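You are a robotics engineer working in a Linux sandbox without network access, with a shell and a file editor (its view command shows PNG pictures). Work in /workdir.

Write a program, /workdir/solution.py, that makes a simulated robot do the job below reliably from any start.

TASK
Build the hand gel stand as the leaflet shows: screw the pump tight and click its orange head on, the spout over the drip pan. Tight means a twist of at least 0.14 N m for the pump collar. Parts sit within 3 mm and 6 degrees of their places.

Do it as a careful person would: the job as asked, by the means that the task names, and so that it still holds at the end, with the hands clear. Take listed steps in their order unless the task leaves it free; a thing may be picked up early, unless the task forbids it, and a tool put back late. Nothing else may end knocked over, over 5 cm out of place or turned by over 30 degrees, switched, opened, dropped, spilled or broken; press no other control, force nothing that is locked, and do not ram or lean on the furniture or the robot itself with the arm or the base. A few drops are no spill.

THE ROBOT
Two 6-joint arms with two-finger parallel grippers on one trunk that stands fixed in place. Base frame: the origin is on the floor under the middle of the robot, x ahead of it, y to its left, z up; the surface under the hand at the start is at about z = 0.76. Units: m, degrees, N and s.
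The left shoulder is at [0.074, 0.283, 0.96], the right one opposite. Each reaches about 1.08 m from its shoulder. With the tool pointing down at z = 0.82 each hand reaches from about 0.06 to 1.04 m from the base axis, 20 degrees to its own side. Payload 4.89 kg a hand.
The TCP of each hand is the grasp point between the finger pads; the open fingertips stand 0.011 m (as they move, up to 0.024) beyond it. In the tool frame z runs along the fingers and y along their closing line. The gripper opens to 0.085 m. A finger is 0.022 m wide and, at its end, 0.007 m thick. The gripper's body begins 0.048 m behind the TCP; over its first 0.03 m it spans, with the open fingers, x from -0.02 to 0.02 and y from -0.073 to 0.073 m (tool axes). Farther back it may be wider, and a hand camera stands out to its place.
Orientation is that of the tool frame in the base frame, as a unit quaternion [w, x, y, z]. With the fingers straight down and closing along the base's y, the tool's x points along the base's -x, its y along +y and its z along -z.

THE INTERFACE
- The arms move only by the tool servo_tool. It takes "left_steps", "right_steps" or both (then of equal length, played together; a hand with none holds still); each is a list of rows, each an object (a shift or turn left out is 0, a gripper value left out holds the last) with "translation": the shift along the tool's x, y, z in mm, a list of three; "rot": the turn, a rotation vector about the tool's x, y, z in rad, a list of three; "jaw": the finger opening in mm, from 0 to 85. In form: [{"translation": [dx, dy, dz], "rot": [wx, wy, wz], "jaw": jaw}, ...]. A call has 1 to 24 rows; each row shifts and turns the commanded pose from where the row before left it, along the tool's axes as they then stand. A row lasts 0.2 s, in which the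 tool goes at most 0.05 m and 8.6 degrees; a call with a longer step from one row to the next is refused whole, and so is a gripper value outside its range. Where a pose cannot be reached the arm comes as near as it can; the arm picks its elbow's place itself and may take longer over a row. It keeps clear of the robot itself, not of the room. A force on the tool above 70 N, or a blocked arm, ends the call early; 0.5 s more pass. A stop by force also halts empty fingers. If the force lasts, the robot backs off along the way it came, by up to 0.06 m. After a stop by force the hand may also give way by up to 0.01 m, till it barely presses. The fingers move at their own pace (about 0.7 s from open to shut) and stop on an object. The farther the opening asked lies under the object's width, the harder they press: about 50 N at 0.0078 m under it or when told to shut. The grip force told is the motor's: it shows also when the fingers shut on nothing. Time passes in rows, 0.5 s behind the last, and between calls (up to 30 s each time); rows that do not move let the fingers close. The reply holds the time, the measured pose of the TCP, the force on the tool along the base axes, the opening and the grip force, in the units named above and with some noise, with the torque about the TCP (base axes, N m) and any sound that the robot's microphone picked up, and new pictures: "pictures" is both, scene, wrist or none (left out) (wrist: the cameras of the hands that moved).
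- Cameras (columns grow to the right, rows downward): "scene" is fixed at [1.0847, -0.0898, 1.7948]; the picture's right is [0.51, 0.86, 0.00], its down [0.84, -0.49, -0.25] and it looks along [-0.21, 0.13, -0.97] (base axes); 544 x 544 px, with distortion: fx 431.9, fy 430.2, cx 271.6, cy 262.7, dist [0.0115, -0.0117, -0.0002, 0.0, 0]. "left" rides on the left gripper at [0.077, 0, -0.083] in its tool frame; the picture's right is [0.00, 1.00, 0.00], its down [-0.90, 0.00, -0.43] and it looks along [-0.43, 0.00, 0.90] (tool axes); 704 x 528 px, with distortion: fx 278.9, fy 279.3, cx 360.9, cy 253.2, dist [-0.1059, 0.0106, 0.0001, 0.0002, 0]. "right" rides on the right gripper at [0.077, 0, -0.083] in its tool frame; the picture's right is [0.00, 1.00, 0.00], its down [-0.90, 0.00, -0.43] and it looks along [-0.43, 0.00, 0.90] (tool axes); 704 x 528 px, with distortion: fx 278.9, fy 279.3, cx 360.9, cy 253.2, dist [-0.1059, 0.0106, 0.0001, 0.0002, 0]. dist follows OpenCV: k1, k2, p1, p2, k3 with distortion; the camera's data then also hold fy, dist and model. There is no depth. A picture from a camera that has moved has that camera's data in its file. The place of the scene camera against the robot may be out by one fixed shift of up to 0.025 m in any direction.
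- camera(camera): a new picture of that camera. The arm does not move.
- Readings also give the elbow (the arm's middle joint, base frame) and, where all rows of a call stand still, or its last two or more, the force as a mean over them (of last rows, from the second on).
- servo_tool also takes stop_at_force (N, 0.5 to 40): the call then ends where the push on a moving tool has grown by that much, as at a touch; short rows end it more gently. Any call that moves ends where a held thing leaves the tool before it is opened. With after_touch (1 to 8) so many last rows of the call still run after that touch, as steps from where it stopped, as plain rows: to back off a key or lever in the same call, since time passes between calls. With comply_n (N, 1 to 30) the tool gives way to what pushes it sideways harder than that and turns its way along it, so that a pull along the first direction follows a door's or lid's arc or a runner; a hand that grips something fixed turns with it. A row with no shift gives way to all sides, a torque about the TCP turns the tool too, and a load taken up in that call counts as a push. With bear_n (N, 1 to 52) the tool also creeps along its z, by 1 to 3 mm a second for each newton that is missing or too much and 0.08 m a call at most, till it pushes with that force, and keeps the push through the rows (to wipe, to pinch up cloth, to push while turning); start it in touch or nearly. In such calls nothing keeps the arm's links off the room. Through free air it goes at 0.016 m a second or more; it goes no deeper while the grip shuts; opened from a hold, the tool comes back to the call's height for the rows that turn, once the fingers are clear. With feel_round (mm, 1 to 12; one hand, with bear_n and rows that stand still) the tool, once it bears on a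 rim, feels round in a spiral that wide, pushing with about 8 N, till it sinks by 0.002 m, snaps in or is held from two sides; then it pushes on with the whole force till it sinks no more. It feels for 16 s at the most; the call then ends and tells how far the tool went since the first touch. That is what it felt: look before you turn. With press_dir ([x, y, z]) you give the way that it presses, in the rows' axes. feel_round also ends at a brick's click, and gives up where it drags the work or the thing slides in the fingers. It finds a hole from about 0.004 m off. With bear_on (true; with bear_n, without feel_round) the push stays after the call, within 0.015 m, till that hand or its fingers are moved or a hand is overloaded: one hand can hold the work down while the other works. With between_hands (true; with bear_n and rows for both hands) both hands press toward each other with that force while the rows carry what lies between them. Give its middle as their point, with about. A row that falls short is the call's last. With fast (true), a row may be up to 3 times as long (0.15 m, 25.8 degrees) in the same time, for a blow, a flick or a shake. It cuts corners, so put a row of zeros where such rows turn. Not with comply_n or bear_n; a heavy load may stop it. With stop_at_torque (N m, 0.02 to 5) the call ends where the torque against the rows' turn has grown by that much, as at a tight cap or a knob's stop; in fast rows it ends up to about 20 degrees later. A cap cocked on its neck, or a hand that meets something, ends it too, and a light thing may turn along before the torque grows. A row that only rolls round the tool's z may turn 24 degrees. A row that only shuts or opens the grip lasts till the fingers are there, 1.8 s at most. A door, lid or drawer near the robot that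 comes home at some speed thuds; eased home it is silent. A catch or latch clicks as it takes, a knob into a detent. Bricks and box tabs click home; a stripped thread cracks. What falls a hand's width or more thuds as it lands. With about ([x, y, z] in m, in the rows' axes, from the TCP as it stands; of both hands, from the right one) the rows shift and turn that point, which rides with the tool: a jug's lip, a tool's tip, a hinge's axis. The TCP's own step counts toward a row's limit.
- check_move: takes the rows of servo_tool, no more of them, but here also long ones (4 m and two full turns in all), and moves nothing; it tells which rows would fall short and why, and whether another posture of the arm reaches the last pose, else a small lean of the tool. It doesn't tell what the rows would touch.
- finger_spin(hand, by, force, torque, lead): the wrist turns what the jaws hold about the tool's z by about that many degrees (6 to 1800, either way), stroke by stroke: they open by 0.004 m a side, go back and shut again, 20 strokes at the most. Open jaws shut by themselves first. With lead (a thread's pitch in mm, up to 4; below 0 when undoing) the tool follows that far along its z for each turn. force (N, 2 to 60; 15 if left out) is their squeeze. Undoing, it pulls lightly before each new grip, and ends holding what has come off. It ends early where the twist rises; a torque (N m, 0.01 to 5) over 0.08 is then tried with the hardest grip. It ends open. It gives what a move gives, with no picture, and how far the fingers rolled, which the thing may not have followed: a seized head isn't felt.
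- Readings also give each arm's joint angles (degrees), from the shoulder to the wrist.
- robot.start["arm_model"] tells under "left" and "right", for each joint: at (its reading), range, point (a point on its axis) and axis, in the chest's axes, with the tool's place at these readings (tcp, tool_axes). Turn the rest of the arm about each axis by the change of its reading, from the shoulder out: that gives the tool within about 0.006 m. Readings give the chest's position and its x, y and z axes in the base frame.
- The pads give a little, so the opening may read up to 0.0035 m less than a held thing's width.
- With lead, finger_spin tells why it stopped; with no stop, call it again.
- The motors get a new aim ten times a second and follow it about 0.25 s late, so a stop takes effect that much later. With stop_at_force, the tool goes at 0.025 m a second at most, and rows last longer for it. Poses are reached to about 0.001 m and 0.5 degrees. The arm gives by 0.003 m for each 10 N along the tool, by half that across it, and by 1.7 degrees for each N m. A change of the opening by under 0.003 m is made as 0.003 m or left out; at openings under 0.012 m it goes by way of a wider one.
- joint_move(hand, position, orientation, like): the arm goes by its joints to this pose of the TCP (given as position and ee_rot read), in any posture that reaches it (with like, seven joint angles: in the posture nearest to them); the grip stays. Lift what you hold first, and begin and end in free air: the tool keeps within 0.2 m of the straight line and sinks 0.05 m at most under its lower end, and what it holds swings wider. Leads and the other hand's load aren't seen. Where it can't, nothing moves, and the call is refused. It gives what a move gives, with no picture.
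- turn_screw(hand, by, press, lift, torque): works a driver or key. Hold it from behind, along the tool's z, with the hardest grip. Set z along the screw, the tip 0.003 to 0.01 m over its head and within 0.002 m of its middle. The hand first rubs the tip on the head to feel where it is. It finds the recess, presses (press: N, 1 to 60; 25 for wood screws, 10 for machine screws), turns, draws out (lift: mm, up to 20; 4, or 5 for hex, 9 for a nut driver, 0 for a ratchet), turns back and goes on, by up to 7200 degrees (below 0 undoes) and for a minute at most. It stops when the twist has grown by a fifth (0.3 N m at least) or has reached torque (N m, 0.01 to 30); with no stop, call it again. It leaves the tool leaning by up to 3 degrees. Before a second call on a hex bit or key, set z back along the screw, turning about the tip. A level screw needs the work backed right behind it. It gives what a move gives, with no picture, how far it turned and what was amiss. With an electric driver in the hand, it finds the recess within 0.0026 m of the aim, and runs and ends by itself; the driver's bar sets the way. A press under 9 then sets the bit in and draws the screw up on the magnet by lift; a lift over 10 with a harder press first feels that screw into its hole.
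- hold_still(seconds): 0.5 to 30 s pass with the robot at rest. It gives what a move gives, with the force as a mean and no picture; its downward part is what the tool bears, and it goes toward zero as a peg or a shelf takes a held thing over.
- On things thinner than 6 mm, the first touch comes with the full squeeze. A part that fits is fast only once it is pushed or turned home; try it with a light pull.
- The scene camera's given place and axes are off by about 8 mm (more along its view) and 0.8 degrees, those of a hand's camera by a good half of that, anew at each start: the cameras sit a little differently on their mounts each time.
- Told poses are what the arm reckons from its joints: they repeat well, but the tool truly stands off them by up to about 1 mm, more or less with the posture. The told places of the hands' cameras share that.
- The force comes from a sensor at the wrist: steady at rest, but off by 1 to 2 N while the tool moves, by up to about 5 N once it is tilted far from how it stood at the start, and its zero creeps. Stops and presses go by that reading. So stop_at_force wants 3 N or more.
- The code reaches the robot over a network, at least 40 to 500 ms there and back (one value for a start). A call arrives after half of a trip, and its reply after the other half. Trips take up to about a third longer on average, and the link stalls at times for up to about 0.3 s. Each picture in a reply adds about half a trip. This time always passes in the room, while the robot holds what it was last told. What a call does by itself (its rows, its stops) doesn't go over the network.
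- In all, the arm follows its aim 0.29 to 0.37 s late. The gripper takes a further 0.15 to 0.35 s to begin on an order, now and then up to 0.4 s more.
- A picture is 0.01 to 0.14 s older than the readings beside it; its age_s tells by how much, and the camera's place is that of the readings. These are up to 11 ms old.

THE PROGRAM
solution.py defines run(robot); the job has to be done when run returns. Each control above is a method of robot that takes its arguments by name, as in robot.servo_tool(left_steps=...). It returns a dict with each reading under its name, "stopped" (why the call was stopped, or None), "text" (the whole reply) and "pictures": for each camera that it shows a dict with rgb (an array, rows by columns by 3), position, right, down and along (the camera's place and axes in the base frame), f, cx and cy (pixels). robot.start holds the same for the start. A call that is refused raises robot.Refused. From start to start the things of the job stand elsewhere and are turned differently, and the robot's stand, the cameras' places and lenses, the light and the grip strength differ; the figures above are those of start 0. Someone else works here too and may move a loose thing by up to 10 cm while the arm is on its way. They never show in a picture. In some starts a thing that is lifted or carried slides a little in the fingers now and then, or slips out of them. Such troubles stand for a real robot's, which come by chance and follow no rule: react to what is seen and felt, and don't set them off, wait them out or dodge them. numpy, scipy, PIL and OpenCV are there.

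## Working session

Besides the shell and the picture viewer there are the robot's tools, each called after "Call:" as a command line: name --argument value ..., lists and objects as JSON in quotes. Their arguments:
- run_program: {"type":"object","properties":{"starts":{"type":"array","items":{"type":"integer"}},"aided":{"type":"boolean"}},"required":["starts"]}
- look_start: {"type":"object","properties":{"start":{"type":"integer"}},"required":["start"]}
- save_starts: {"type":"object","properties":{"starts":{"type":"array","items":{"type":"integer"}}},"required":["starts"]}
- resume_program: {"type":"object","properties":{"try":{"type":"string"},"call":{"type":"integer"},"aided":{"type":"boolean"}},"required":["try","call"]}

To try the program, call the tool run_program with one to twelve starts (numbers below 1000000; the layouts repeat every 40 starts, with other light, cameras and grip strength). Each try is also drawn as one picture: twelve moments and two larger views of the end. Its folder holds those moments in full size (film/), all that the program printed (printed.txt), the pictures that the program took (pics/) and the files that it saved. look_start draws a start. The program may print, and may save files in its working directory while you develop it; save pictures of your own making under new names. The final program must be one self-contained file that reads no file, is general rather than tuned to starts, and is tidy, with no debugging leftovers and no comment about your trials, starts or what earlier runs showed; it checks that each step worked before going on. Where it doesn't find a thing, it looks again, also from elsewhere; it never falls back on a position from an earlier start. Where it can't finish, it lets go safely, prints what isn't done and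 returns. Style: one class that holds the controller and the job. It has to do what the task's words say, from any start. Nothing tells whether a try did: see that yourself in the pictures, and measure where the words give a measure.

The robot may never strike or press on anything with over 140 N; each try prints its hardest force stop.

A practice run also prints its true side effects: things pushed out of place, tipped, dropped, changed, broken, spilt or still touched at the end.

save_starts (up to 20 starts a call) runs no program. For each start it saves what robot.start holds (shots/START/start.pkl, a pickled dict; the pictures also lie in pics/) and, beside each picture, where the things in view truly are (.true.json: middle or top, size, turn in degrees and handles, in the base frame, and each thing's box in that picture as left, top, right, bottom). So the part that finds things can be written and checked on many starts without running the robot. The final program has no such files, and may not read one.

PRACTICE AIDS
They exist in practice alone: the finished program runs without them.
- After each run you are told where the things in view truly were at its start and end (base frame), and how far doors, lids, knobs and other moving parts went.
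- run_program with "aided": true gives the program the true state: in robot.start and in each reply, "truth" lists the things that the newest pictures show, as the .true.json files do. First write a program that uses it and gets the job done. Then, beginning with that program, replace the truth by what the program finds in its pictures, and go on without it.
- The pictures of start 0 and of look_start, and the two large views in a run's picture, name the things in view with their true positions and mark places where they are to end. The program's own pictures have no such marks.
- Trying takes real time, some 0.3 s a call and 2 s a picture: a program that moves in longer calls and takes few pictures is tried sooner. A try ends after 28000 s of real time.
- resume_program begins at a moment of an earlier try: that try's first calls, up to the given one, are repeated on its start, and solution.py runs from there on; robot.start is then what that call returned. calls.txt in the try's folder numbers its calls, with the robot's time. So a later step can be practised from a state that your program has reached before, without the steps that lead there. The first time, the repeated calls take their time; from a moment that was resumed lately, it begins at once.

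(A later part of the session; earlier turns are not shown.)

```bash
cd /workdir && cat src/a_model.py src/b_arm.py
```

```text
"""Builds the hand gel stand: finds the parts with the cameras, fits them in the leaflet's order, screws the pump
tight and clicks its head on.  Lengths are in mm, angles in degrees, poses are 4 x 4 matrices in the base frame."""
import collections
import contextlib
import itertools
from types import SimpleNamespace

import cv2
import numpy as np
from numpy.linalg import inv, norm
from scipy.ndimage import gaussian_filter1d, map_coordinates
from scipy.sparse.csgraph import dijkstra
from scipy.spatial.transform import Rotation

# ---------------------------------------------------------------------------------------------------- geometry
X, Y, Z = np.eye(3)


def pose(position=(0, 0, 0), rotation=np.eye(3)):
    position, rotation = np.asarray(position, float), np.asarray(rotation, float)
    T = np.zeros(np.broadcast_shapes(position.shape[:-1], rotation.shape[:-2]) + (4, 4))
    T[..., :3, :3], T[..., :3, 3], T[..., 3, 3] = rotation, position, 1
    return T


def twist(step):
    """The pose for a shift (first three numbers) and a rotation vector (last three)."""
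    step = np.asarray(step, float)
    rotation = Rotation.from_rotvec(step[..., 3:].reshape(-1, 3), degrees=True).as_matrix()
    return pose(step[..., :3], rotation.reshape(step.shape[:-1] + (3, 3)))


def untwist(T):
    return np.r_[T[:3, 3], Rotation.from_matrix(T[:3, :3]).as_rotvec(degrees=True)]


def turn(axis, angle):
    return twist(np.multiply.outer(angle, np.r_[0, 0, 0, axis]))


def apply(T, points):
    points = np.asarray(points, float)
    if points.ndim == 1:
        return T[..., :3, :3] @ points + T[..., :3, 3]
    return points @ T[..., :3, :3].swapaxes(-1, -2) + T[..., None, :3, 3]


def unit(vector):
    vector = np.asarray(vector, float)
    return vector / np.maximum(norm(vector, axis=-1, keepdims=True), 1e-9)


def angle_between(a, b):
    return np.degrees(np.arccos(np.clip((unit(a) * unit(b)).sum(-1), -1, 1)))


def align(way, goal):
    """The smallest turn that brings one direction onto another."""
    axis = np.cross(way, goal)
    return turn(unit(axis) if norm(axis) > 1e-6 else X, angle_between(way, goal))


def apart(A, B):
    """Distance and angle between two poses."""
    step = untwist(inv(A) @ B)
    return norm(step[:3]), norm(step[3:])


def between(A, B, shares):
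    step = untwist(inv(A) @ B)
    return A @ twist(np.multiply.outer(shares, step))


def lattice(*axes):
    return np.array(list(itertools.product(*map(np.atleast_1d, axes))), float).reshape(-1, len(axes))


# ------------------------------------------------------------------------------------------------------ shapes
NAVY, ORANGE, WHITE, GREEN, LABEL, GREY, PLAIN, HOLE = range(8)
TABLE = 760.0
BOARD = 10.5


def block(x, y, z, colour, kind='box'):
    """One piece of a shape.  A span is (from, to), or a half width."""
    spans = [(-s, s) if np.isscalar(s) else sorted(s) for s in (x, y, z)]
    return SimpleNamespace(spans=spans, colour=colour, kind=kind)


def disc(radius, z, colour, x=0, y=0):
    return block((x - radius, x + radius), (y - radius, y + radius), z, colour, 'round')


def inside(shape, points):
    q = (points[:, None] - shape.centre) / shape.half
    within = (abs(q) < 1).all(2) & (~shape.round | (q[..., 0] ** 2 + q[..., 1] ** 2 < 1))
    return within[:, shape.solid].any(1) & ~within[:, shape.colour == HOLE].any(1)


def distance(shape, points):
    """Distance of points from the shape, whose small holes count as filled."""
    nearest = np.full(len(points), np.inf)
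    for k in np.flatnonzero(shape.solid | ((shape.colour == HOLE) & (shape.half[:, 0] > 20))):
        x, y, z = abs(points - shape.centre[k]).T
        a, b, c = shape.half[k]
        x, y = (np.hypot(x, y) - a, np.full_like(y, -1e3)) if shape.round[k] else (x - a, y - b)
        if shape.solid[k]:
            outer = np.sqrt(np.maximum(x, 0) ** 2 + np.maximum(y, 0) ** 2 + np.maximum(z - c, 0) ** 2)
            nearest = np.minimum(nearest, outer + np.minimum(np.maximum(np.maximum(x, y), z - c), 0))
        else:
            nearest = np.maximum(nearest, np.minimum(-np.maximum(x, y), points[:, 2] - shape.centre[k, 2] + c))
    return nearest


def hidden(shape, eye, points):
    """Which points the shape hides from the eye (all in the shape's frame)."""
    length = norm(points - eye, axis=1)
    half = shape.half + np.where(shape.colour == HOLE, 0.1, -0.1)[:, None]
    start = (eye - shape.centre) / half
    way = ((points - eye) / length[:, None] + 1e-12)[:, None] / half
    low, high = (-1 - start) / way, (1 - start) / way
    enter, leave = np.minimum(low, high).max(2), np.maximum(low, high).min(2)
    a = way[..., 0] ** 2 + way[..., 1] ** 2
    b = way[..., 0] * start[:, 0] + way[..., 1] * start[:, 1]
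    root = np.sqrt(np.maximum(b * b - a * (start[:, 0] ** 2 + start[:, 1] ** 2 - 1), 0))
    enter = np.maximum(np.where(shape.round, np.maximum(enter, (-b - root) / a), enter), 0)
    leave = np.minimum(np.where(shape.round, np.minimum(leave, (root - b) / a), leave), length[:, None] - 0.6)
    hit = leave[:, shape.solid] > enter[:, shape.solid] + 1e-3
    for k in np.flatnonzero(shape.colour == HOLE):
        hit &= (enter[:, [k]] > enter[:, shape.solid]) | (leave[:, [k]] < leave[:, shape.solid])
    return hit.any(1)


def make_shape(pieces, spacing=2.0):
    """A solid made of boxes and upright cylinders, with points along its edges and on its surface."""
    spans = np.array([p.spans for p in pieces], float)
    shape = SimpleNamespace(centre=spans.mean(2), half=np.ptp(spans, axis=2) / 2,
                            colour=np.array([p.colour for p in pieces]),
                            round=np.array([p.kind == 'round' for p in pieces]),
                            paint=np.array([p.kind == 'paint' for p in pieces]))
    shape.solid = (shape.colour != HOLE) & ~shape.paint
    shape.tint = LABEL if LABEL in shape.colour else shape.colour[0]
    shape.low, shape.high = spans[shape.solid, :, 0].min(0), spans[shape.solid, :, 1].max(0)
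    shape.middle, shape.radius = (shape.low + shape.high) / 2, norm(shape.high - shape.low) / 2
    edges, skin = [], []
    for k, (centre, half) in enumerate(zip(shape.centre, shape.half)):
        fine = [np.linspace(-1, 1, int(2 * h / spacing) + 2)[1:-1] for h in half]
        coarse = [np.linspace(-1, 1, 2 * int(h / spacing + 1) + 1)[1::2] for h in half]
        if shape.round[k]:
            a = np.linspace(0, 2 * np.pi, max(8, int(2 * np.pi * half[0] / spacing)), endpoint=False)
            rim = np.c_[np.cos(a), np.sin(a), 0 * a]
            lines = [(rim + side * Z, np.cross(Z, rim), rim) for side in (-1, 1)]
            faces = [(rim[::2] + z * Z, rim[::2]) for z in coarse[2]]
            lid = lattice(coarse[0], coarse[1], 0)
            faces += [(lid[norm(lid, axis=1) < 1] + side * Z, side * Z) for side in (-1, 1)]
        else:
            lines = [(np.roll(lattice(fine[i], (-1, 1), (-1, 1)), i, 1), np.roll(X, i), np.roll(Y, i))
                     for i in range(3)]
            faces = [(np.roll(lattice(side, coarse[i - 2], coarse[i - 1]), i, 1), side * np.roll(X, i))
                     for i in range(3) for side in (-1, 1)]
        for spot, along, across in lines:
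            spot = centre + spot * half
            filled = sum(inside(shape, spot + 0.1 * (i * across + j * np.cross(along, across))).astype(int)
                         for i in (-1, 1) for j in (-1, 1))
            keep = (filled % 2 == 1) | (shape.paint[k] & (filled == 2))
            edges.append(np.c_[spot, along + 0 * spot][keep])
        for spot, normal in faces if shape.solid[k] else ():
            spot = centre + spot * half
            keep = inside(shape, spot - 0.1 * normal) & ~inside(shape, spot + 0.1 * normal)
            skin.append(np.c_[spot, normal + 0 * spot, np.full(len(spot), shape.colour[k])][keep])
    shape.edge, shape.edge_way = np.hsplit(np.concatenate(edges), 2)
    skin = np.concatenate(skin)
    shape.skin, shape.normal, shape.skin_colour = skin[:, :3], skin[:, 3:6], skin[:, 6].astype(int)
    for k in np.flatnonzero(shape.paint):
        shape.skin_colour[(abs(shape.skin - shape.centre[k]) < shape.half[k] + 0.01).all(1)] = shape.colour[k]
    shape.balls = np.c_[shape.skin[::6], np.full(len(shape.skin[::6]), 3.0)]
    return shape


# The parts stand as they do when built in: z is up and x points from the post to the drip pan.
SHAPES = {
    'foot': make_shape([block((-26, 160), 67.9, (2, 24), GREY), block(10.5, 10.5, (5, 24), HOLE),
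                        block((88.7, 147.3), 53.2, (17, 24), HOLE)], 3),
    'pan': make_shape([block(27.9, 51.9, (0, 3.4), WHITE)]
                      + [block((25.2 * s, 27.9 * s), 51.9, (3.4, 20.3), WHITE) for s in (-1, 1)]
                      + [block(25.2, (49.2 * s, 51.9 * s), (3.4, 20.3), WHITE) for s in (-1, 1)]),
    'grid': make_shape([block(24, 47.9, (10, 13), NAVY), block(2, 15.5, (13, 28.6), NAVY)]
                       + [block(22, (43.6 * s, 46.1 * s), (0, 10), NAVY) for s in (-1, 1)]
                       + [block((6 * s, 19 * s), (y - 2, y + 2), (10, 13), HOLE)
                          for s in (-1, 1) for y in range(-40, 41, 8)]),
    'post': make_shape([block(9.8, 9.8, (0, 190), GREY)]),
    'cradle': make_shape([block((-14.8, 29), 14.8, (0, 29.5), NAVY), block((28.2, 83.8), 27.9, (0, 29.5), NAVY),
                          block(10.5, 10.5, (0, 29.5), HOLE), block((31, 81), 25, (0, 29.5), HOLE)]),
    'sleeve': make_shape([block(13.7, 13.7, (0, 55.9), ORANGE), block(10.5, 10.5, (0, 55.9), HOLE)]),
    'bottle': make_shape([block(24, 19.3, (3, 83.2), WHITE), block(19.3, 24, (3, 83.2), WHITE)]
                         + [disc(4.7, (3, 83.2), WHITE, x, y) for x in (-19.3, 19.3) for y in (-19.3, 19.3)]
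                         + [disc(13, (3, 100.6), WHITE), disc(13.5, (100.6, 110.1), WHITE),
                            disc(9.8, (20, 110.1), HOLE), block(19.2, 24, (32.3, 77.2), LABEL, 'paint'),
                            block(24, 19.2, (32.3, 77.2), LABEL, 'paint')]),
    'ring': make_shape([block(14.8, 14.8, (0, 19.6), NAVY), block((14.8, 40), 12, (0, 5.7), NAVY),
                        disc(24, (0, 5.7), NAVY, 56), block(10.5, 10.5, (0, 19.6), HOLE),
                        disc(14.3, (0, 5.7), HOLE, 56)]),
    'pump': make_shape([disc(16.9, (0, 18.9), WHITE), disc(7.8, (18.9, 23.3), WHITE), disc(5, (23.3, 40.5), WHITE),
                        disc(2.5, (-79.4, 0), WHITE)]),
    'head': make_shape([disc(13, (0, 11.7), ORANGE), disc(14.2, (11.7, 18.4), ORANGE),
                        block((10, 49.5), 4.6, (12.4, 17.5), ORANGE), block((43.5, 49.5), 3.5, (7.2, 12.4), ORANGE)]),
    'sign': make_shape([block(14.8, 14.8, (0, 25.6), NAVY), block(2.5, 54.7, (25.6, 88.9), NAVY),
                        block(2.5, 54.7, (25.6, 41.2), WHITE, 'paint')]),
    # The board carries the post's holder and two wooden blocks.
    'board': make_shape([block(154.5, 339.5, (0, BOARD), GREEN), block((-117, -73), (-172, -128), (BOARD, 40.3), PLAIN),
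                         block((-115, -75), (130, 170), (BOARD, 96.5), PLAIN),
                         block((-104, -86), (256, 274), (BOARD, 24), PLAIN)], 5),
    'leaflet': make_shape([block(1, 210, (0, 297), WHITE)], 6),
    # Room to keep out of: beyond the board's ends (a scale and a spray bottle; packs of wipes and a tub), and more.
    'beside': make_shape([block((-118, 58), (367, 593), (0, 21), PLAIN), block((-500, -250), (630, 900), (0, 290), PLAIN),
                          block((-250, 250), (620, 900), (0, 50), PLAIN), block((-110, 400), (-740, -420), (0, 60), PLAIN),
                          block((-220, 400), (-740, -465), (0, 155), PLAIN), block(600, (-1300, -740), (0, 330), PLAIN)], 200),
    'easel': make_shape([block((-back, 2), 214, (-5, top), PLAIN)
                         for back, top in ((175, 115), (115, 195), (55, 265), (10, 302))], 50),
    'unseen room': make_shape([block((330, 1500), 1500, (-500, 0), PLAIN)], 400),
    'hand room': make_shape([block((-80, 110), 90, (-330, 30), PLAIN)], 50),
}


def symmetries(count, over=None):
    """Turns that leave a part as it was: so many about its z and, with a height, also end over end."""
    turns = list(turn(Z, np.arange(count) * 360 / count))
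    return np.array(turns + ([T @ pose(over * Z) @ turn(X, 180) for T in turns] if over else []))


def part(seat, gates, same, rests, grips, carrying=(), push=4):
    """seat: its place in the foot's frame.  gates: what it slips into or over on its way down, and how far above the
    seat.  same: its symmetries.  rests: which of its directions can point up as it lies about.  grips: closing axis,
    width and points to pinch.  carrying: more grips, which only serve to put it elsewhere.  push: the force, in N,
    with which it may be pushed through a gate."""
    return SimpleNamespace(seat=pose(seat), gates=gates, rise=gates[0][1], same=same, rests=unit(rests), push=push,
                           grips=[(*grip, True) for grip in grips] + [(*grip, False) for grip in carrying])


def radial(width, spots, angles):
    """Grips on something round and upright, with the closing axis turned from y by each of the angles."""
    return [(turn(Z, angle)[:3, 1], width, spots) for angle in angles]


# In the leaflet's order.
PARTS = {
    'pan': part((118, 0, 17.7), [('foot', 7)], symmetries(2), [Z, -Z, X, Y],
                [(X, 55.8, lattice(0, (-30, 0, 30), (12, 16))), (X, 2.7, lattice(26.5, (-24, 24), 14)),
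                 (Y, 2.7, lattice((-13, -5, 5, 13), 50.5, 14))], [(Z, 20.3, lattice(0, (-45, 45), 10.2))]),
    'grid': part((118, 0, 21.5), [('pan', 17), ('pan', 7)], symmetries(2), [Z, (0.58, 0, -0.82), (0.98, 0, 0.2)],
                 [(X, 4, lattice(0, (-6, 0, 6), 22.5)), (Y, 31, lattice(0, 0, 23))],
                 [(X, 48, lattice(0, (-30, 0, 30), 11.5))]),
    'post': part((0, 0, 5), [('foot', 19)], symmetries(4, 190), [Z, X],
                 [(X, 19.8, lattice(0, 0, (95, 130, 155, 172)))]),
    'cradle': part((0, 0, 24.4), [('post', 171), ('foot', 0)], symmetries(1, 29.5), [Z, (0.29, 0.96, 0)],
                   [(Y, 29.6, lattice((-6, 4, 14), 0, (15, 22))), (Y, 55.8, lattice((42, 56, 70), 0, (13, 20))),
                    (X, 2.8, lattice(82.4, (-8, 0, 8), (17, 25)))]),
    'sleeve': part((0, 0, 54.2), [('post', 141), ('foot', 0)], symmetries(4, 55.9), [Z, X],
                   [(X, 27.4, lattice(0, (-8, 0, 8), (20, 32, 44)))], [(Z, 55.9, lattice(0, 0, 28))]),
    'bottle': part((56, 0, 24), [('cradle', 29)], symmetries(4), [Z, X],
                   [(X, 48, lattice(0, (-10, 0, 10), (45, 58, 72)))] + radial(27, lattice(0, 0, 97), (0, 30, 60)),
                   push=13),
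    'ring': part((0, 0, 110.8), [('post', 85), ('bottle', 23)], symmetries(1),
                 [Z, (-0.21, 0, -0.98), (0.13, 0.99, 0), (0.13, -0.99, 0)],
                 [(Y, 29.6, lattice((-7, 0, 7), 0, (11, 15))), (X, 29.6, lattice(0, (-5, 5), 15))]
                 + radial(48, lattice(56, 0, 7), (-30, 0, 30))),
    'pump': part((56, 0, 125), [('bottle', 90), ('bottle', 9)], symmetries(24), [X],
                 [(X, 33.8, lattice(0, (-4, 0, 4), (7, 10.5, 14)))],
                 [(X, 10, lattice(0, 0, 37)), (X, 5, lattice(0, 0, (-20, -40)))]),
    'head': part((56, 0, 150), [('pump', 10)], symmetries(1), [Z, -Z, (-0.2, 0.97, 0.1), (-0.2, -0.97, 0.1)],
                 radial(28.4, lattice(0, 0, (10, 14)), range(-60, 61, 20)),
                 [(Y, 9.2, lattice(32, 0, 15)), (X, 63.7, lattice(17.6, 0, (11, 15)))]),
    'sign': part((0, 0, 173.6), [('post', 22)], symmetries(2), [Z, (0.98, 0, -0.19), (0, 0.54, 0.84)],
                 [(X, 5, lattice(0, (-40, 0, 40), (60, 78))), (Y, 29.6, lattice((-8, 0, 8), 0, (6, 12, 18))),
                  (X, 29.6, lattice(0, (-6, 0, 6), (12, 18)))]),
}
PLAINEST_FIRST = ('cradle', 'sign', 'bottle', 'grid', 'ring', 'pan', 'pump', 'sleeve', 'head', 'post')
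PITCH = 3.0
THREAD = 6.0


# ------------------------------------------------------------------------------------------------------- robot
SIDES = {'left': -1, 'right': 1}
JOINT_LOW = np.array([-75, -40, 14, -62, 18, -170])
JOINT_HIGH = np.array([50, 108, 152, 200, 162, 170])
CAMERA = pose((77, 0, -82.7), np.c_[Y, -X, Z]) @ turn(X, -25.5)
DOWN = turn(Y, 180)


def joints(side, tool):
    """Joint angles for tool poses (elbow up); NaN where the arm does not reach."""
    s, z = SIDES[side], tool[..., :3, 2]
    wrist = tool[..., :3, 3] - 242 * z - (60, -420 * s, 960)
    with np.errstate(invalid='ignore'):
        swing = np.arctan2(wrist[..., 1], wrist[..., 0]) - np.arcsin(134 * s / norm(wrist[..., :2], axis=-1))
        out = np.stack([np.cos(swing), np.sin(swing), 0 * swing], -1)
        across = np.cross(Z, out)
        link = unit(np.cross(z, across))
        reach, height = ((wrist - 100 * link) * out).sum(-1), (wrist - 100 * link)[..., 2]
        elbow = np.arccos((reach ** 2 + height ** 2 - 425 ** 2 - 392 ** 2) / (2 * 425 * 392))
        lift = np.arctan2(reach, height) - np.arctan2(392 * np.sin(elbow), 425 + 392 * np.cos(elbow))
        pitch = lift + elbow + np.arctan2(link[..., 2], (link * out).sum(-1))
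        x = tool[..., :3, 0]
        roll = s * np.arctan2((x * np.cross(link, z)).sum(-1), -(x * link).sum(-1))
        q = np.degrees(np.stack([s * swing, lift, elbow, pitch, np.arccos(s * (z * across).sum(-1)), roll], -1))
        return np.where(((q > JOINT_LOW) & (q < JOINT_HIGH)).all(-1, keepdims=True), q, np.nan)


def forward(side, q):
    """Tool poses for joint angles, and balls (x, y, z, radius) that cover the arm."""
    s = SIDES[side]
    swing, lift, elbow, pitch, yaw, roll = np.moveaxis(np.radians(q)[..., None], -2, 0)
    out = np.cos(swing) * X + np.sin(s * swing) * Y
    across = np.cross(Z, out)
    shoulder = np.array([60, -420 * s, 960])
    knee = shoulder + 425 * (out * np.sin(lift) + Z * np.cos(lift))
    end = knee + 392 * (out * np.sin(lift + elbow) + Z * np.cos(lift + elbow))
    link = out * np.cos(lift + elbow - pitch) - Z * np.sin(lift + elbow - pitch)
    first = end + 134 * s * across
    wrist = first + 100 * link
    z = s * np.cos(yaw) * across + np.sin(yaw) * np.cross(across, link)
    x = -np.cos(roll) * link + np.sin(s * roll) * np.cross(link, z)
    inward = s * across
    bars = [(shoulder + 138 * inward, knee + 138 * inward, 12, 56), (knee + 138 * inward, knee, 1, 104),
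            (knee + 46 * inward, knee, 2, 63), (knee + 7 * inward, end + 7 * inward, 14, 50),
            (end - 20 * inward, first, 6, 46), (first - 20 * link, wrist + 20 * link, 6, 45)]
    balls = [np.concatenate([a + t * (b - a), radius + 0 * swing], -1)
             for a, b, count, radius in bars for t in np.linspace(0, 1, count)]
    return pose(wrist + 242 * z, np.stack([x, np.cross(z, x), z], -1)), np.stack(balls, -2)


def fingertip(gap):
    """How far the fingertips stand beyond the TCP."""
    return np.sqrt(57.1 ** 2 - (gap / 2 - 5) ** 2) - 33.1


def hand_balls(gap):
    """Balls that cover the hand, in the tool frame; those of the fingers come first."""
    tip, half = fingertip(gap), gap / 2
    knuckle = np.interp(gap, (0, 25, 50, 85), (54, 58, 61, 64)), np.interp(gap, (0, 25, 50, 85), (-62, -67, -74, -85))
    bars = [((-10, 0, 10), (half + 1, tip - 1), (half + 6, tip - 1), 2, 1),
            ((-7.3, 0, 7.3), (half + 3.75, tip - 4), (half + 3.75, tip - 17), 3, 3.75),
            ((-5, 5), (half + 6.5, tip - 24), (half + 6.5, tip - 42), 3, 6.5),
            ((-11, 11), (half + 20, tip - 45), knuckle, 3, 10), ((-11, 11), (45, -90), (30, -95), 2, 12),
            ((-12, 0, 12), (13, -78), (half + 7, tip - 46), 4, 7), ((-10, 10), (10, -58), (30, -62), 2, 11),
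            ((-47,), (7, -96), (7, -108), 2, 16), ((55, 80), (0, -104), (0, -104), 1, 25),
            ((88,), (5, -92), (5, -116), 2, 14), ((0,), (0, -112), (0, -262), 6, 44)]
    balls = [(x, side * y, z, radius) for xs, a, b, count, radius in bars for y, z in np.linspace(a, b, count)
             for x in xs for side in ((-1, 1) if y else (1,))]
    return np.array(balls)


FINGER_BALLS = 42
LEAST_ROOM = (1.8, 4)


def carry(T, balls):
    moved = apply(T, balls[:, :3])
    return np.concatenate([moved, np.broadcast_to(balls[:, 3:], moved.shape[:-1] + (1,))], -1)


def clearance(balls, obstacles, enough=30.0, floor=TABLE):
    """The distance of each ball from the table and from the obstacles, a list of (shape, pose)."""
    points, radius = np.ascontiguousarray(balls[..., :3]).reshape(-1, 3), balls[..., 3].ravel()
    gap = np.minimum(points[:, 2] - radius - floor, enough)
    square = np.einsum('ij,ij->i', points, points)
    for shape, T in obstacles:
        middle = apply(T, shape.middle)
        top = middle[2] + abs(T[2, :3]) @ (shape.high - shape.middle)
        near = np.flatnonzero((points[:, 2] - radius < top + enough)
                              & (square - 2 * points @ middle + middle @ middle < (shape.radius + enough + radius) ** 2))
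        if len(near):
            gap[near] = np.minimum(gap[near], distance(shape, apply(inv(T), points[near])) - radius[near])
    return gap.reshape(balls.shape[:-1])


def room_for(side, tools, balls, obstacles, enough=30.0):
    """The clearance of the fingers and that of all the rest at tool poses; none where the arm does not reach."""
    q = joints(side, tools)
    room = np.zeros((len(tools), 2))
    good = ~np.isnan(q[:, 0])
    if good.any():
        gaps = clearance(np.concatenate([carry(tools[good], balls), forward(side, q[good])[1]], 1), obstacles, enough)
        room[good] = np.c_[gaps[:, :FINGER_BALLS].min(1), gaps[:, FINGER_BALLS:].min(1)]
    return room


def opening_for(width):
    return max(width + 12, 17)


def make_grasps(name, scant=False):
    """Ways to hold a part: the tool's pose in its frame, the width, how hard a push from below tries the hold, and
    whether it serves to fit the part.  With scant there are many more, also those that take it by its very edge."""
    shape, grasps = SHAPES[name], []
    for axis, width, spots, firm in PARTS[name].grips:
        tip = fingertip(width)
        tilts = turn(Y, np.arange(0, 360, 7.5 if scant else 15.0))
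        ways = np.concatenate([align(Y, axis) @ tilts @ turn(Z, flip) for flip in (0, 180)])
        held = (pose(spots)[:, None] @ ways).reshape(-1, 1, 4, 4) @ pose(np.outer(np.arange(7, -10, -2) - tip, Z))
        shut, alone = hand_balls(width + 2), [(shape, np.eye(4))]
        good = clearance(carry(held, shut[:FINGER_BALLS]), alone, 5, -np.inf).min(-1) > 0.4
        good[good] = clearance(carry(held[good], shut[FINGER_BALLS:]), alone, 5, -np.inf).min(-1) > 3
        for back in (0, 12, 25, 40):
            coming = carry(held[good] @ pose(-back * Z), hand_balls(opening_for(width)))
            good[good] = clearance(coming, alone, 5, -np.inf).min(-1) > 2.5
        raised = good & (apply(held, shut[:FINGER_BALLS, :3])[..., 2].min(-1) > shape.low[2] + 4)
        deepest = np.any([some & (some.cumsum(1) == 1) for some in (good, raised)], 0)
        pad = lattice(np.arange(-10, 11, 2), 0, tip - np.arange(1, 36, 2))
        for tool in held[good if scant else deepest]:
            touch = np.all([inside(shape, apply(tool, pad + s * (width / 2 - 0.5) * Y)) for s in (-1, 1)], 0)
            if touch.sum() >= (4 if scant else 8):
                contact = apply(tool, pad[touch])
                middle = contact.mean(0)
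                strain = (10 + abs(np.cross(middle, Z) @ axis)) / norm(contact - middle, axis=1).mean()
                grasps.append((tool, width, strain, firm and not scant))
    return np.array(grasps, [('tool', float, (4, 4)), ('width', float), ('strain', float), ('firm', bool)])


def awkwardness(side, tools, room):
    """What speaks against tool poses: their tilt, little room for fingers and hand, and joints near their ends."""
    q = joints(side, tools)
    cost = (angle_between(tools[..., :3, 2], -Z) / 40) ** 2 + ((6, 16) / np.maximum(room, 0.1)).sum(-1)
    cost += (25 / q[..., 2]) ** 2 + ((q[..., 4] - 90) / 65) ** 4 + (q[..., 5] / 170) ** 4
    return np.where((room > LEAST_ROOM).all(-1), cost, np.inf)


def around(points, distance):
    """Tool poses from which a hand's camera looks at one of the points."""
    ways = [DOWN] + [turn(Z, a) @ turn(Y, tilt) @ DOWN for tilt in (25, 45, 60) for a in range(0, 360, 30)]
    cameras = (np.array(ways)[:, None] @ turn(Z, np.arange(0, 360, 45.0))).reshape(-1, 4, 4)
    return (pose(points)[:, None] @ cameras @ pose(-distance * Z) @ turn(X, -16) @ inv(CAMERA)).reshape(-1, 4, 4)
```

```bash
cd /workdir && cat src/m_move.py src/n_look.py src/o_search.py
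```

```text
# --------------------------------------------------------------------------------------------------------- job
STAND_OFF = 50.0
CLOSE_OFF = 30.0
LIFT = 45.0
SQUEEZE = 2.5
TIGHT = 0.2
ATTEMPTS = 10
PECKS = sorted(lattice(*[np.arange(-2, 3) * 1.1] * 2, 0), key=norm)[:13]


class GelStand:
    """The controller and the job.  A step that fails raises RuntimeError."""

    def __init__(self, robot):
        self.robot, self.state = robot, dict(robot.start)
        self.mounts = {side: np.zeros(6) for side in SIDES}
        self.greens = {side: np.log((115, 145, 118)) for side in SIDES}
        self.grasps = {name: make_grasps(name) for name in PARTS}
        self.lenses = robot.start['pictures']
        self.aim = {side: self.tool(side) for side in SIDES}
        self.things = {}  # the pose of each thing whose place is known
        self.lost = {}  # where each part that has to be looked for was last
        self.unseen = 1030.0  # the height up to which there may be things that are not known
        self.built = []
        self.picks = {name: collections.Counter() for name in PARTS}  # how often by which arm and across which width
        self.slid = 0.0  # how far the leaflet has been slid out of the way
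        self.tight = False
        self.held = None
        self.random = np.random.default_rng(0)

    # ------------------------------------------------------------------------------------------------ readings
    def command(self, control, **arguments):
        try:
            self.state = getattr(self.robot, control)(**arguments)
        except self.robot.Refused as refusal:
            raise RuntimeError(f'{control} was refused: {refusal}') from refusal
        return self.state

    def tool(self, side):
        rotation = Rotation.from_quat(np.roll(self.state[side + '_ee_rot'], -1)).as_matrix()
        return pose(1000 * np.array(self.state[side + '_position']), rotation)

    def angles(self, side):
        return np.delete(self.state[side + '_joint angles'], 2)

    def gap(self, side):
        return float(np.clip(1000 * self.state[side + '_finger_gap'], 0, 85))

    def gripping(self, side):
        return self.state[side + '_finger_force'] > 4 and self.gap(side) > 1

    def force(self, side):
        return np.array(self.state.get(side + '_mean force') or self.state[side + '_wrist_force'])

    def load(self, side):
        """Balls that cover the hand and what it holds, in the tool frame."""
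        balls = hand_balls(self.gap(side))
        if self.held and self.held.side == side:
            return np.r_[balls, carry(self.held.pose, SHAPES[self.held.name].balls)]
        return balls

    def loose(self):
        return [name for name in PARTS if name in self.things and name not in self.built]

    def scenery(self, *without):
        """The known things, as (shape, pose)."""
        return [(SHAPES[name], T) for name, T in self.things.items() if name not in without]

    def obstacles(self, *without):
        """All on the table that an arm has to keep clear of."""
        found = self.scenery(*without)
        found += [(SHAPES[room], self.things[name]) for name, room in (('board', 'beside'), ('leaflet', 'easel'))
                  if name in self.things and name not in without]
        return found + ([(SHAPES['unseen room'], pose(self.unseen * Z))] if self.unseen else [])

    # -------------------------------------------------------------------------------------------------- motion
    def follow(self, side, path, jaw=None, rest=3, **options):
        """Moves the tool through poses, a row for each, and lets it come to rest.  Tells what stopped it."""
        rows, aims = [], [self.aim[side]]
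        for goal in path:
            step = untwist(inv(aims[-1]) @ goal)
            shift, rot = step[:3].round(1), np.radians(step[3:]).round(3)
            rows.append({'translation': shift.tolist(), 'rot': rot.tolist()})
            aims.append(aims[-1] @ twist(np.r_[shift, np.degrees(rot)]))
        rows, aims = rows + [{} for _ in range(rest)], aims + aims[-1:] * rest
        if jaw is not None:
            rows[0]['jaw'] = float(jaw)
        for first in range(0, len(rows), 24):
            stopped = self.command('servo_tool', **{side + '_steps': rows[first:first + 24]}, **options)['stopped']
            self.aim[side] = aims[min(first + 24, len(rows))]
            if stopped:  # the rows go on from where the tool stands; its turn is read less finely than it is set
                tool = self.tool(side)
                steady = apart(tool, self.aim[side])[1] < 0.7
                self.aim[side] = pose(tool[:3, 3], self.aim[side][:3, :3]) if steady else tool
            if self.held and not self.gripping(self.held.side):
                raise RuntimeError(f'the {self.held.name} is not in the hand')
            if stopped:
                return stopped
        return None

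    def line(self, side, goal, step=20.0, **options):
        length, angle = apart(self.aim[side], goal)
        count = int(max(length / step, angle / 6)) + 1
        return self.follow(side, between(self.aim[side], goal, np.arange(1, count + 1) / count), **options)

    def settle(self, side, within=0.8):
        """In free air: takes out what the tool stands off its aim."""
        goal = self.aim[side]
        for _ in range(2):
            length, angle = apart(self.tool(side), goal)
            if length > within or angle > 0.6:
                self.aim[side] = self.tool(side) if angle > 0.6 else pose(self.tool(side)[:3, 3], goal[:3, :3])
                self.line(side, goal)

    def set_jaw(self, side, opening):
        self.follow(side, [], jaw=opening, rest=3)

    def route(self, side, goal):
        """A free way for the arm to a tool pose, or None: straight pieces in joint space, by way of higher poses."""
        ends = np.array([self.tool(side), goal])
        inward = unit((np.array([60, -420 * SIDES[side], 0]) - ends[:, :3, 3]) * (1, 1, 0))
        vias = [pose(up * Z + back * inward) @ ends for up in (50, 110, 190, 280) for back in (0, 120)]
        vias += [ends @ pose(-60 * Z), pose(lattice((450, 650), (-250, 0, 250), 1200)) @ DOWN]
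        nodes = np.r_[[self.angles(side), joints(side, goal)], joints(side, np.concatenate(vias))]
        if np.isnan(nodes[1, 0]):
            return None
        balls = self.load(side)
        obstacles = self.obstacles() + [(SHAPES['hand room'], self.tool(other)) for other in SIDES if other != side]

        def probe(q):
            tools, arm = forward(side, q)
            return tools, clearance(np.concatenate([carry(tools, balls), arm], 1), obstacles).min(1)

        at_ends = probe(nodes[:2])[1]
        if at_ends[1] < 0:
            return None
        for wanted, extra in ((22, 0), (12, 20), (5, 40)):
            strays = nodes[self.random.integers(0, 2, extra)] + self.random.normal(0, 1, (extra, 6)) * (15, 12, 15, 30, 25, 60)
            q = np.r_[nodes, np.clip(strays - (0, 12, 0, 0, 0, 0), JOINT_LOW, JOINT_HIGH)]
            q = q[~np.isnan(q[:, 0])]
            q = q[(probe(q)[1] > wanted) | (np.arange(len(q)) < 2)]
            lengths = norm((q[:, None] - q) * (2, 2, 1.5, 1, 1, 0.5), axis=2) + 8
            pieces = {}
            while True:
                total, before = dijkstra(lengths, indices=0, return_predecessors=True)
                if np.isinf(total[1]):
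                    break
                way = [1]
                while way[0]:
                    way.insert(0, before[way[0]])
                for a, b in zip(way, way[1:]):
                    if (a, b) not in pieces:
                        count = int(abs((q[a] - q[b]) * (1, 1, 0.8, 0.5, 0.5, 0.3)).max() / 0.6) + 2
                        tools, room = pieces[a, b] = probe(np.linspace(q[a], q[b], count))
                        away = norm(tools[:, None, :3, 3] - ends[:, :3, 3], axis=2)
                        if (room < np.minimum((at_ends - 1.5 + 0.15 * away).min(1), wanted)).any():
                            lengths[a, b] = lengths[b, a] = np.inf
                            break
                else:
                    return [pieces[pair] for pair in zip(way, way[1:])]
        return None

    def travel(self, side, goal, way=None):
        """Takes the tool to a pose along a free way, the slower the nearer it comes to things."""
        path, way = [], way or self.route(side, goal)
        if not way:
            raise RuntimeError(f'there is no free way for the {side} arm')
        for tools, room in way:
            steps = inv(tools[:-1]) @ tools[1:]
            turned = np.degrees(Rotation.from_matrix(steps[:, :3, :3]).magnitude())
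            pace = np.clip(room[1:] / 30, 0.3, 1)
            effort = np.r_[0, np.cumsum(np.maximum(norm(steps[:, :3, 3], axis=1) / 42, turned / 7.5) / pace + 1e-6)]
            marks = np.interp(np.linspace(0, effort[-1], int(effort[-1]) + 2)[1:], effort, np.arange(len(tools)))
            for mark in marks:
                k = min(int(mark), len(steps) - 1)
                path.append(between(tools[k], tools[k + 1], mark - k))
            path.append(tools[-1])
        stopped = self.follow(side, path, rest=2)
        if stopped or max(apart(self.tool(side), goal)) > 12:
            self.aim[side] = self.tool(side)
            raise RuntimeError(f'the {side} arm did not get through: {stopped}')
        self.settle(side, 1.5)

    def park(self, side):
        goal = pose((400, -560 * SIDES[side], 1200)) @ DOWN
        if apart(self.tool(side), goal)[0] > 20:
            self.travel(side, goal)

    def use(self, side):
        """Gives an arm the room above the table."""
        for other in SIDES:
            if other != side:
                self.park(other)

    # -------------------------------------------------------------------------------------------------- looking
    def view_of(self, camera, picture):
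        balls = [np.r_[carry(self.tool(side), hand_balls(self.gap(side))),
                       forward(side, self.angles(side))[1]] for side in SIDES]
        return make_view(camera, picture, self.mounts[camera], np.concatenate(balls))

    def look(self, side):
        view = self.view_of(side, self.robot.camera(camera=side)['pictures'][side])
        view.colours, self.greens[side] = colour_shares(view.image, self.greens[side])
        view.carried = self.carried(side, self.tool(side))
        return view

    def carried(self, side, tool):
        """What the hand holds at this tool pose, as a list of (shape, pose)."""
        held = self.held
        return [(SHAPES[held.name], tool @ held.pose)] if held and held.side == side else []

    def best_view(self, side, tools, points, normals, taken):
        """Of these tool poses the one that best shows a surface, and from a side that it was not seen from."""
        balls, scenery = self.load(side), self.scenery()
        tools = tools[tools[:, 2, 2] < -0.1]
        room = room_for(side, tools, balls, self.obstacles()).min(1)
        tools = tools[room > min(20, max(room.max(initial=0) - 3, 4))]
        if not len(tools):
            return None
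        cameras = tools @ CAMERA
        ways = cameras[:, None, :3, 3] - points
        worth, ways = np.maximum((ways * normals).sum(2), 0) / norm(ways, axis=2) ** 2, unit(ways)
        ease = np.exp(-abs((joints(side, tools) - self.angles(side)) * (1, 1, 1, 1, 1, 0.5)).max(1) / 400
                      - (angle_between(tools[:, :3, 2], -Z) / 100) ** 2)
        for view in taken:
            aside = norm(ways - unit(view.told[:3, 3] - points), axis=2)
            worth *= np.where(in_sight(view, points, scenery), np.clip(aside, 0.15, 0.75), 1)
            ease *= np.where(view.camera == side, 0.9 + 0.1 * norm(cameras[:, :3, 0] - view.told[:3, 0], axis=1), 1)
        view = self.view_of(side, self.lenses[side])
        pixels = project(view, apply(inv(cameras), points)) - view.middle
        order = np.argsort(-ease * (worth * (abs(pixels + (0, 95)) < (270, 135)).all(2)).sum(1))[:40]
        merits = []
        for k in order:
            view.told, view.carried = cameras[k], self.carried(side, tools[k])
            view.balls = carry(tools[k], hand_balls(self.gap(side)))
            merits.append(ease[k] * worth[k] @ in_sight(view, points, scenery))
        return tools[order[np.argmax(merits)]] if max(merits) > 0 else None

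    def photograph(self, side, tools, points, normals, count, taken=()):
        """Takes pictures of a surface from several of these tool poses."""
        self.use(side)
        some, views = self.random.permutation(len(points))[:250], list(taken)
        for _ in range(count):
            goal = self.best_view(side, tools, points[some], normals[some], views)
            if goal is not None:
                tools = tools[norm(tools[:, :3] - goal[:3], axis=(1, 2)) > 1e-6]
                if way := self.route(side, goal):
                    self.travel(side, goal, way)
                    views.append(self.look(side))
        return views

    def scan(self, points, count, distance, views=()):
        """Takes pictures of a stretch of the table with both hands."""
        for side in SIDES:
            tools = self.random.permutation(around(self.random.permutation(points)[:40], distance))[:5000]
            views = self.photograph(side, tools, points, Z + 0 * points, count, views)
        return views

    def inspect(self, side, name, count, distances=(190, 250), taken=()):
        """Takes close pictures of a thing from several sides."""
        shape, T = SHAPES[name], self.things[name]
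        tools = np.concatenate([around([apply(T, shape.middle)], distance) for distance in distances])
        return self.photograph(side, tools, apply(T, shape.skin + shape.normal), shape.normal @ T[:3, :3].T, count, taken)

    # ------------------------------------------------------------------------------------------------- finding
    def find_bench(self):
        """Finds the board, the foot and the leaflet from high up.  Returns the views and the fits of board and foot."""
        for side in SIDES:
            self.line(side, pose(60 * Z) @ self.aim[side])
        for shift in ((0, 0, 0), (40, 0, 50), (-50, 0, 20)):
            views = []
            for side, s in SIDES.items():
                self.use(side)
                for goal in pose(((640, -130 * s, 1190), (700, -260 * s, 1170))) @ turn(Z, (0, 90 * s)) @ DOWN:
                    self.travel(side, pose(shift) @ goal)
                    views.append(self.look(side))
            fits = find_board(views)
            if fits and min(fit.match for fit in fits) > 0.55:
                leaflet = find_leaflet(views, fits[0].pose)
                if leaflet.match > 0.4:
                    self.things.update(board=fits[0].pose, foot=fits[1].pose, leaflet=leaflet.pose)
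                    return views, fits
        raise RuntimeError('the board with the foot and the leaflet was not found')

    def table(self):
        """Points over the board and the table round it."""
        return apply(self.things['board'], lattice(np.linspace(-290, 270, 15), np.linspace(-450, 490, 22), 20))

    def survey(self):
        """Finds all things, and measures how the cameras sit on the hands."""
        views, fits = self.find_bench()

        def calibrate(spans, *without):
            fit_edges(fits, views, self.scenery('board', 'foot', *without), spans, calibrate=True)
            self.things.update(board=fits[0].pose, foot=fits[1].pose)

        self.unseen = 970.0
        views = self.scan(self.table(), 6, 330, views)
        calibrate((9, 7, 5, 3, 2, 2))
        post = guess(SHAPES['post'], self.things['board'] @ pose((-95, -150, 11)), (1, 1, 0.3, 1, 1, 3))
        fit_edges([post], views, self.scenery(), (4, 3, 2, 2))
        if post.match > 0.55:
            self.things['post'] = post.pose
        self.things.update(find_parts(PLAINEST_FIRST, views, self.things, self.table(), 0.55))
        self.lost = {name: None for name in PARTS if name not in self.things}
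        self.search()
        close = [view for side in SIDES for view in self.inspect(side, 'foot', 3)]
        views += close
        calibrate((4, 3, 2, 2))
        self.review(close)

    def lose(self, name, T):
        self.things.pop(name, None)
        self.lost[name] = apply(T, SHAPES[name].middle)[:2]

    def search(self, views=()):
        """Looks for the lost parts: in the views at hand, round where they were, then on the whole table."""
        stretches = [lattice(x + np.linspace(-170, 170, 11), y + np.linspace(-170, 170, 11), TABLE + 20)
                     for x, y in (spot for spot in self.lost.values() if spot is not None)]
        tries = [(points, 0, 0, 0.68) for points in stretches if views] + [(points, 3, 280, 0.62) for points in stretches]
        for points, count, distance, least in tries + [(self.table(), 6, distance, 0.55) for distance in (330, 280)]:
            if self.lost and count:
                for side in SIDES:
                    self.park(side)
                self.unseen = self.unseen or 900.0
                views = self.scan(points, count, distance)
            if self.lost and views:
                found = find_parts([name for name in PLAINEST_FIRST if name in self.lost], views, self.things, points, least)
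                self.things.update(found)
                self.lost = {name: spot for name, spot in self.lost.items() if name not in found}
        if self.lost:
            raise RuntimeError('not found: ' + ', '.join(self.lost))
        self.unseen = None

    def review(self, views, *without):
        """Checks the loose parts that the views show, and looks for those that have gone from their places."""
        for name in [name for name in self.loose() if name not in without]:
            found = guess(SHAPES[name], self.things[name], (1, 1, 1, 1, 1, 1))
            fit_edges([found], views, self.scenery(name), (4, 3, 2))
            if found.seen > 150 and found.match < 0.45:
                self.lose(name, found.pose)
            elif found.seen > 150 and found.match > 0.65:
                self.things[name] = found.pose
        self.search(views)

    def locate(self, side, name):
        """Measures a loose part from close by, and finds it anew if it has been moved.  Returns the views."""
        for _ in range(3):
            views = self.inspect(side, name, 2)
            found = polish(SHAPES[name], self.things[name], views, self.scenery(name))
            if found.match > 0.58 and found.seen > 100:
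                self.things[name] = grounded(found.shape, found.pose, self.things)
                self.review(views, name)
                return views
            self.lose(name, self.things[name])
            self.search(views)
        raise RuntimeError(f'the {name} does not show well enough')

    def measure(self, names, views):
        """Measures the foot and these parts on it.  Returns their fits."""
        fits = {}
        for name in dict.fromkeys(['foot', *names]):
            doubt = (2, 2, 0.2, 0.05, 0.05, 1) if name == 'foot' else (2, 2, 1, 1, 1, 2)
            fits[name] = guess(SHAPES[name], self.things[name], doubt, self.things[name])
        fit_edges(list(fits.values()), views, self.scenery(*fits), (5, 3, 2, 2))
        if fits['foot'].seen > 300 and fits['foot'].match < 0.4:
            raise RuntimeError('the foot is not where it was')
        self.things.update({name: fit.pose for name, fit in fits.items() if fit.seen > 60 and fit.match > 0.45})
        return fits
```

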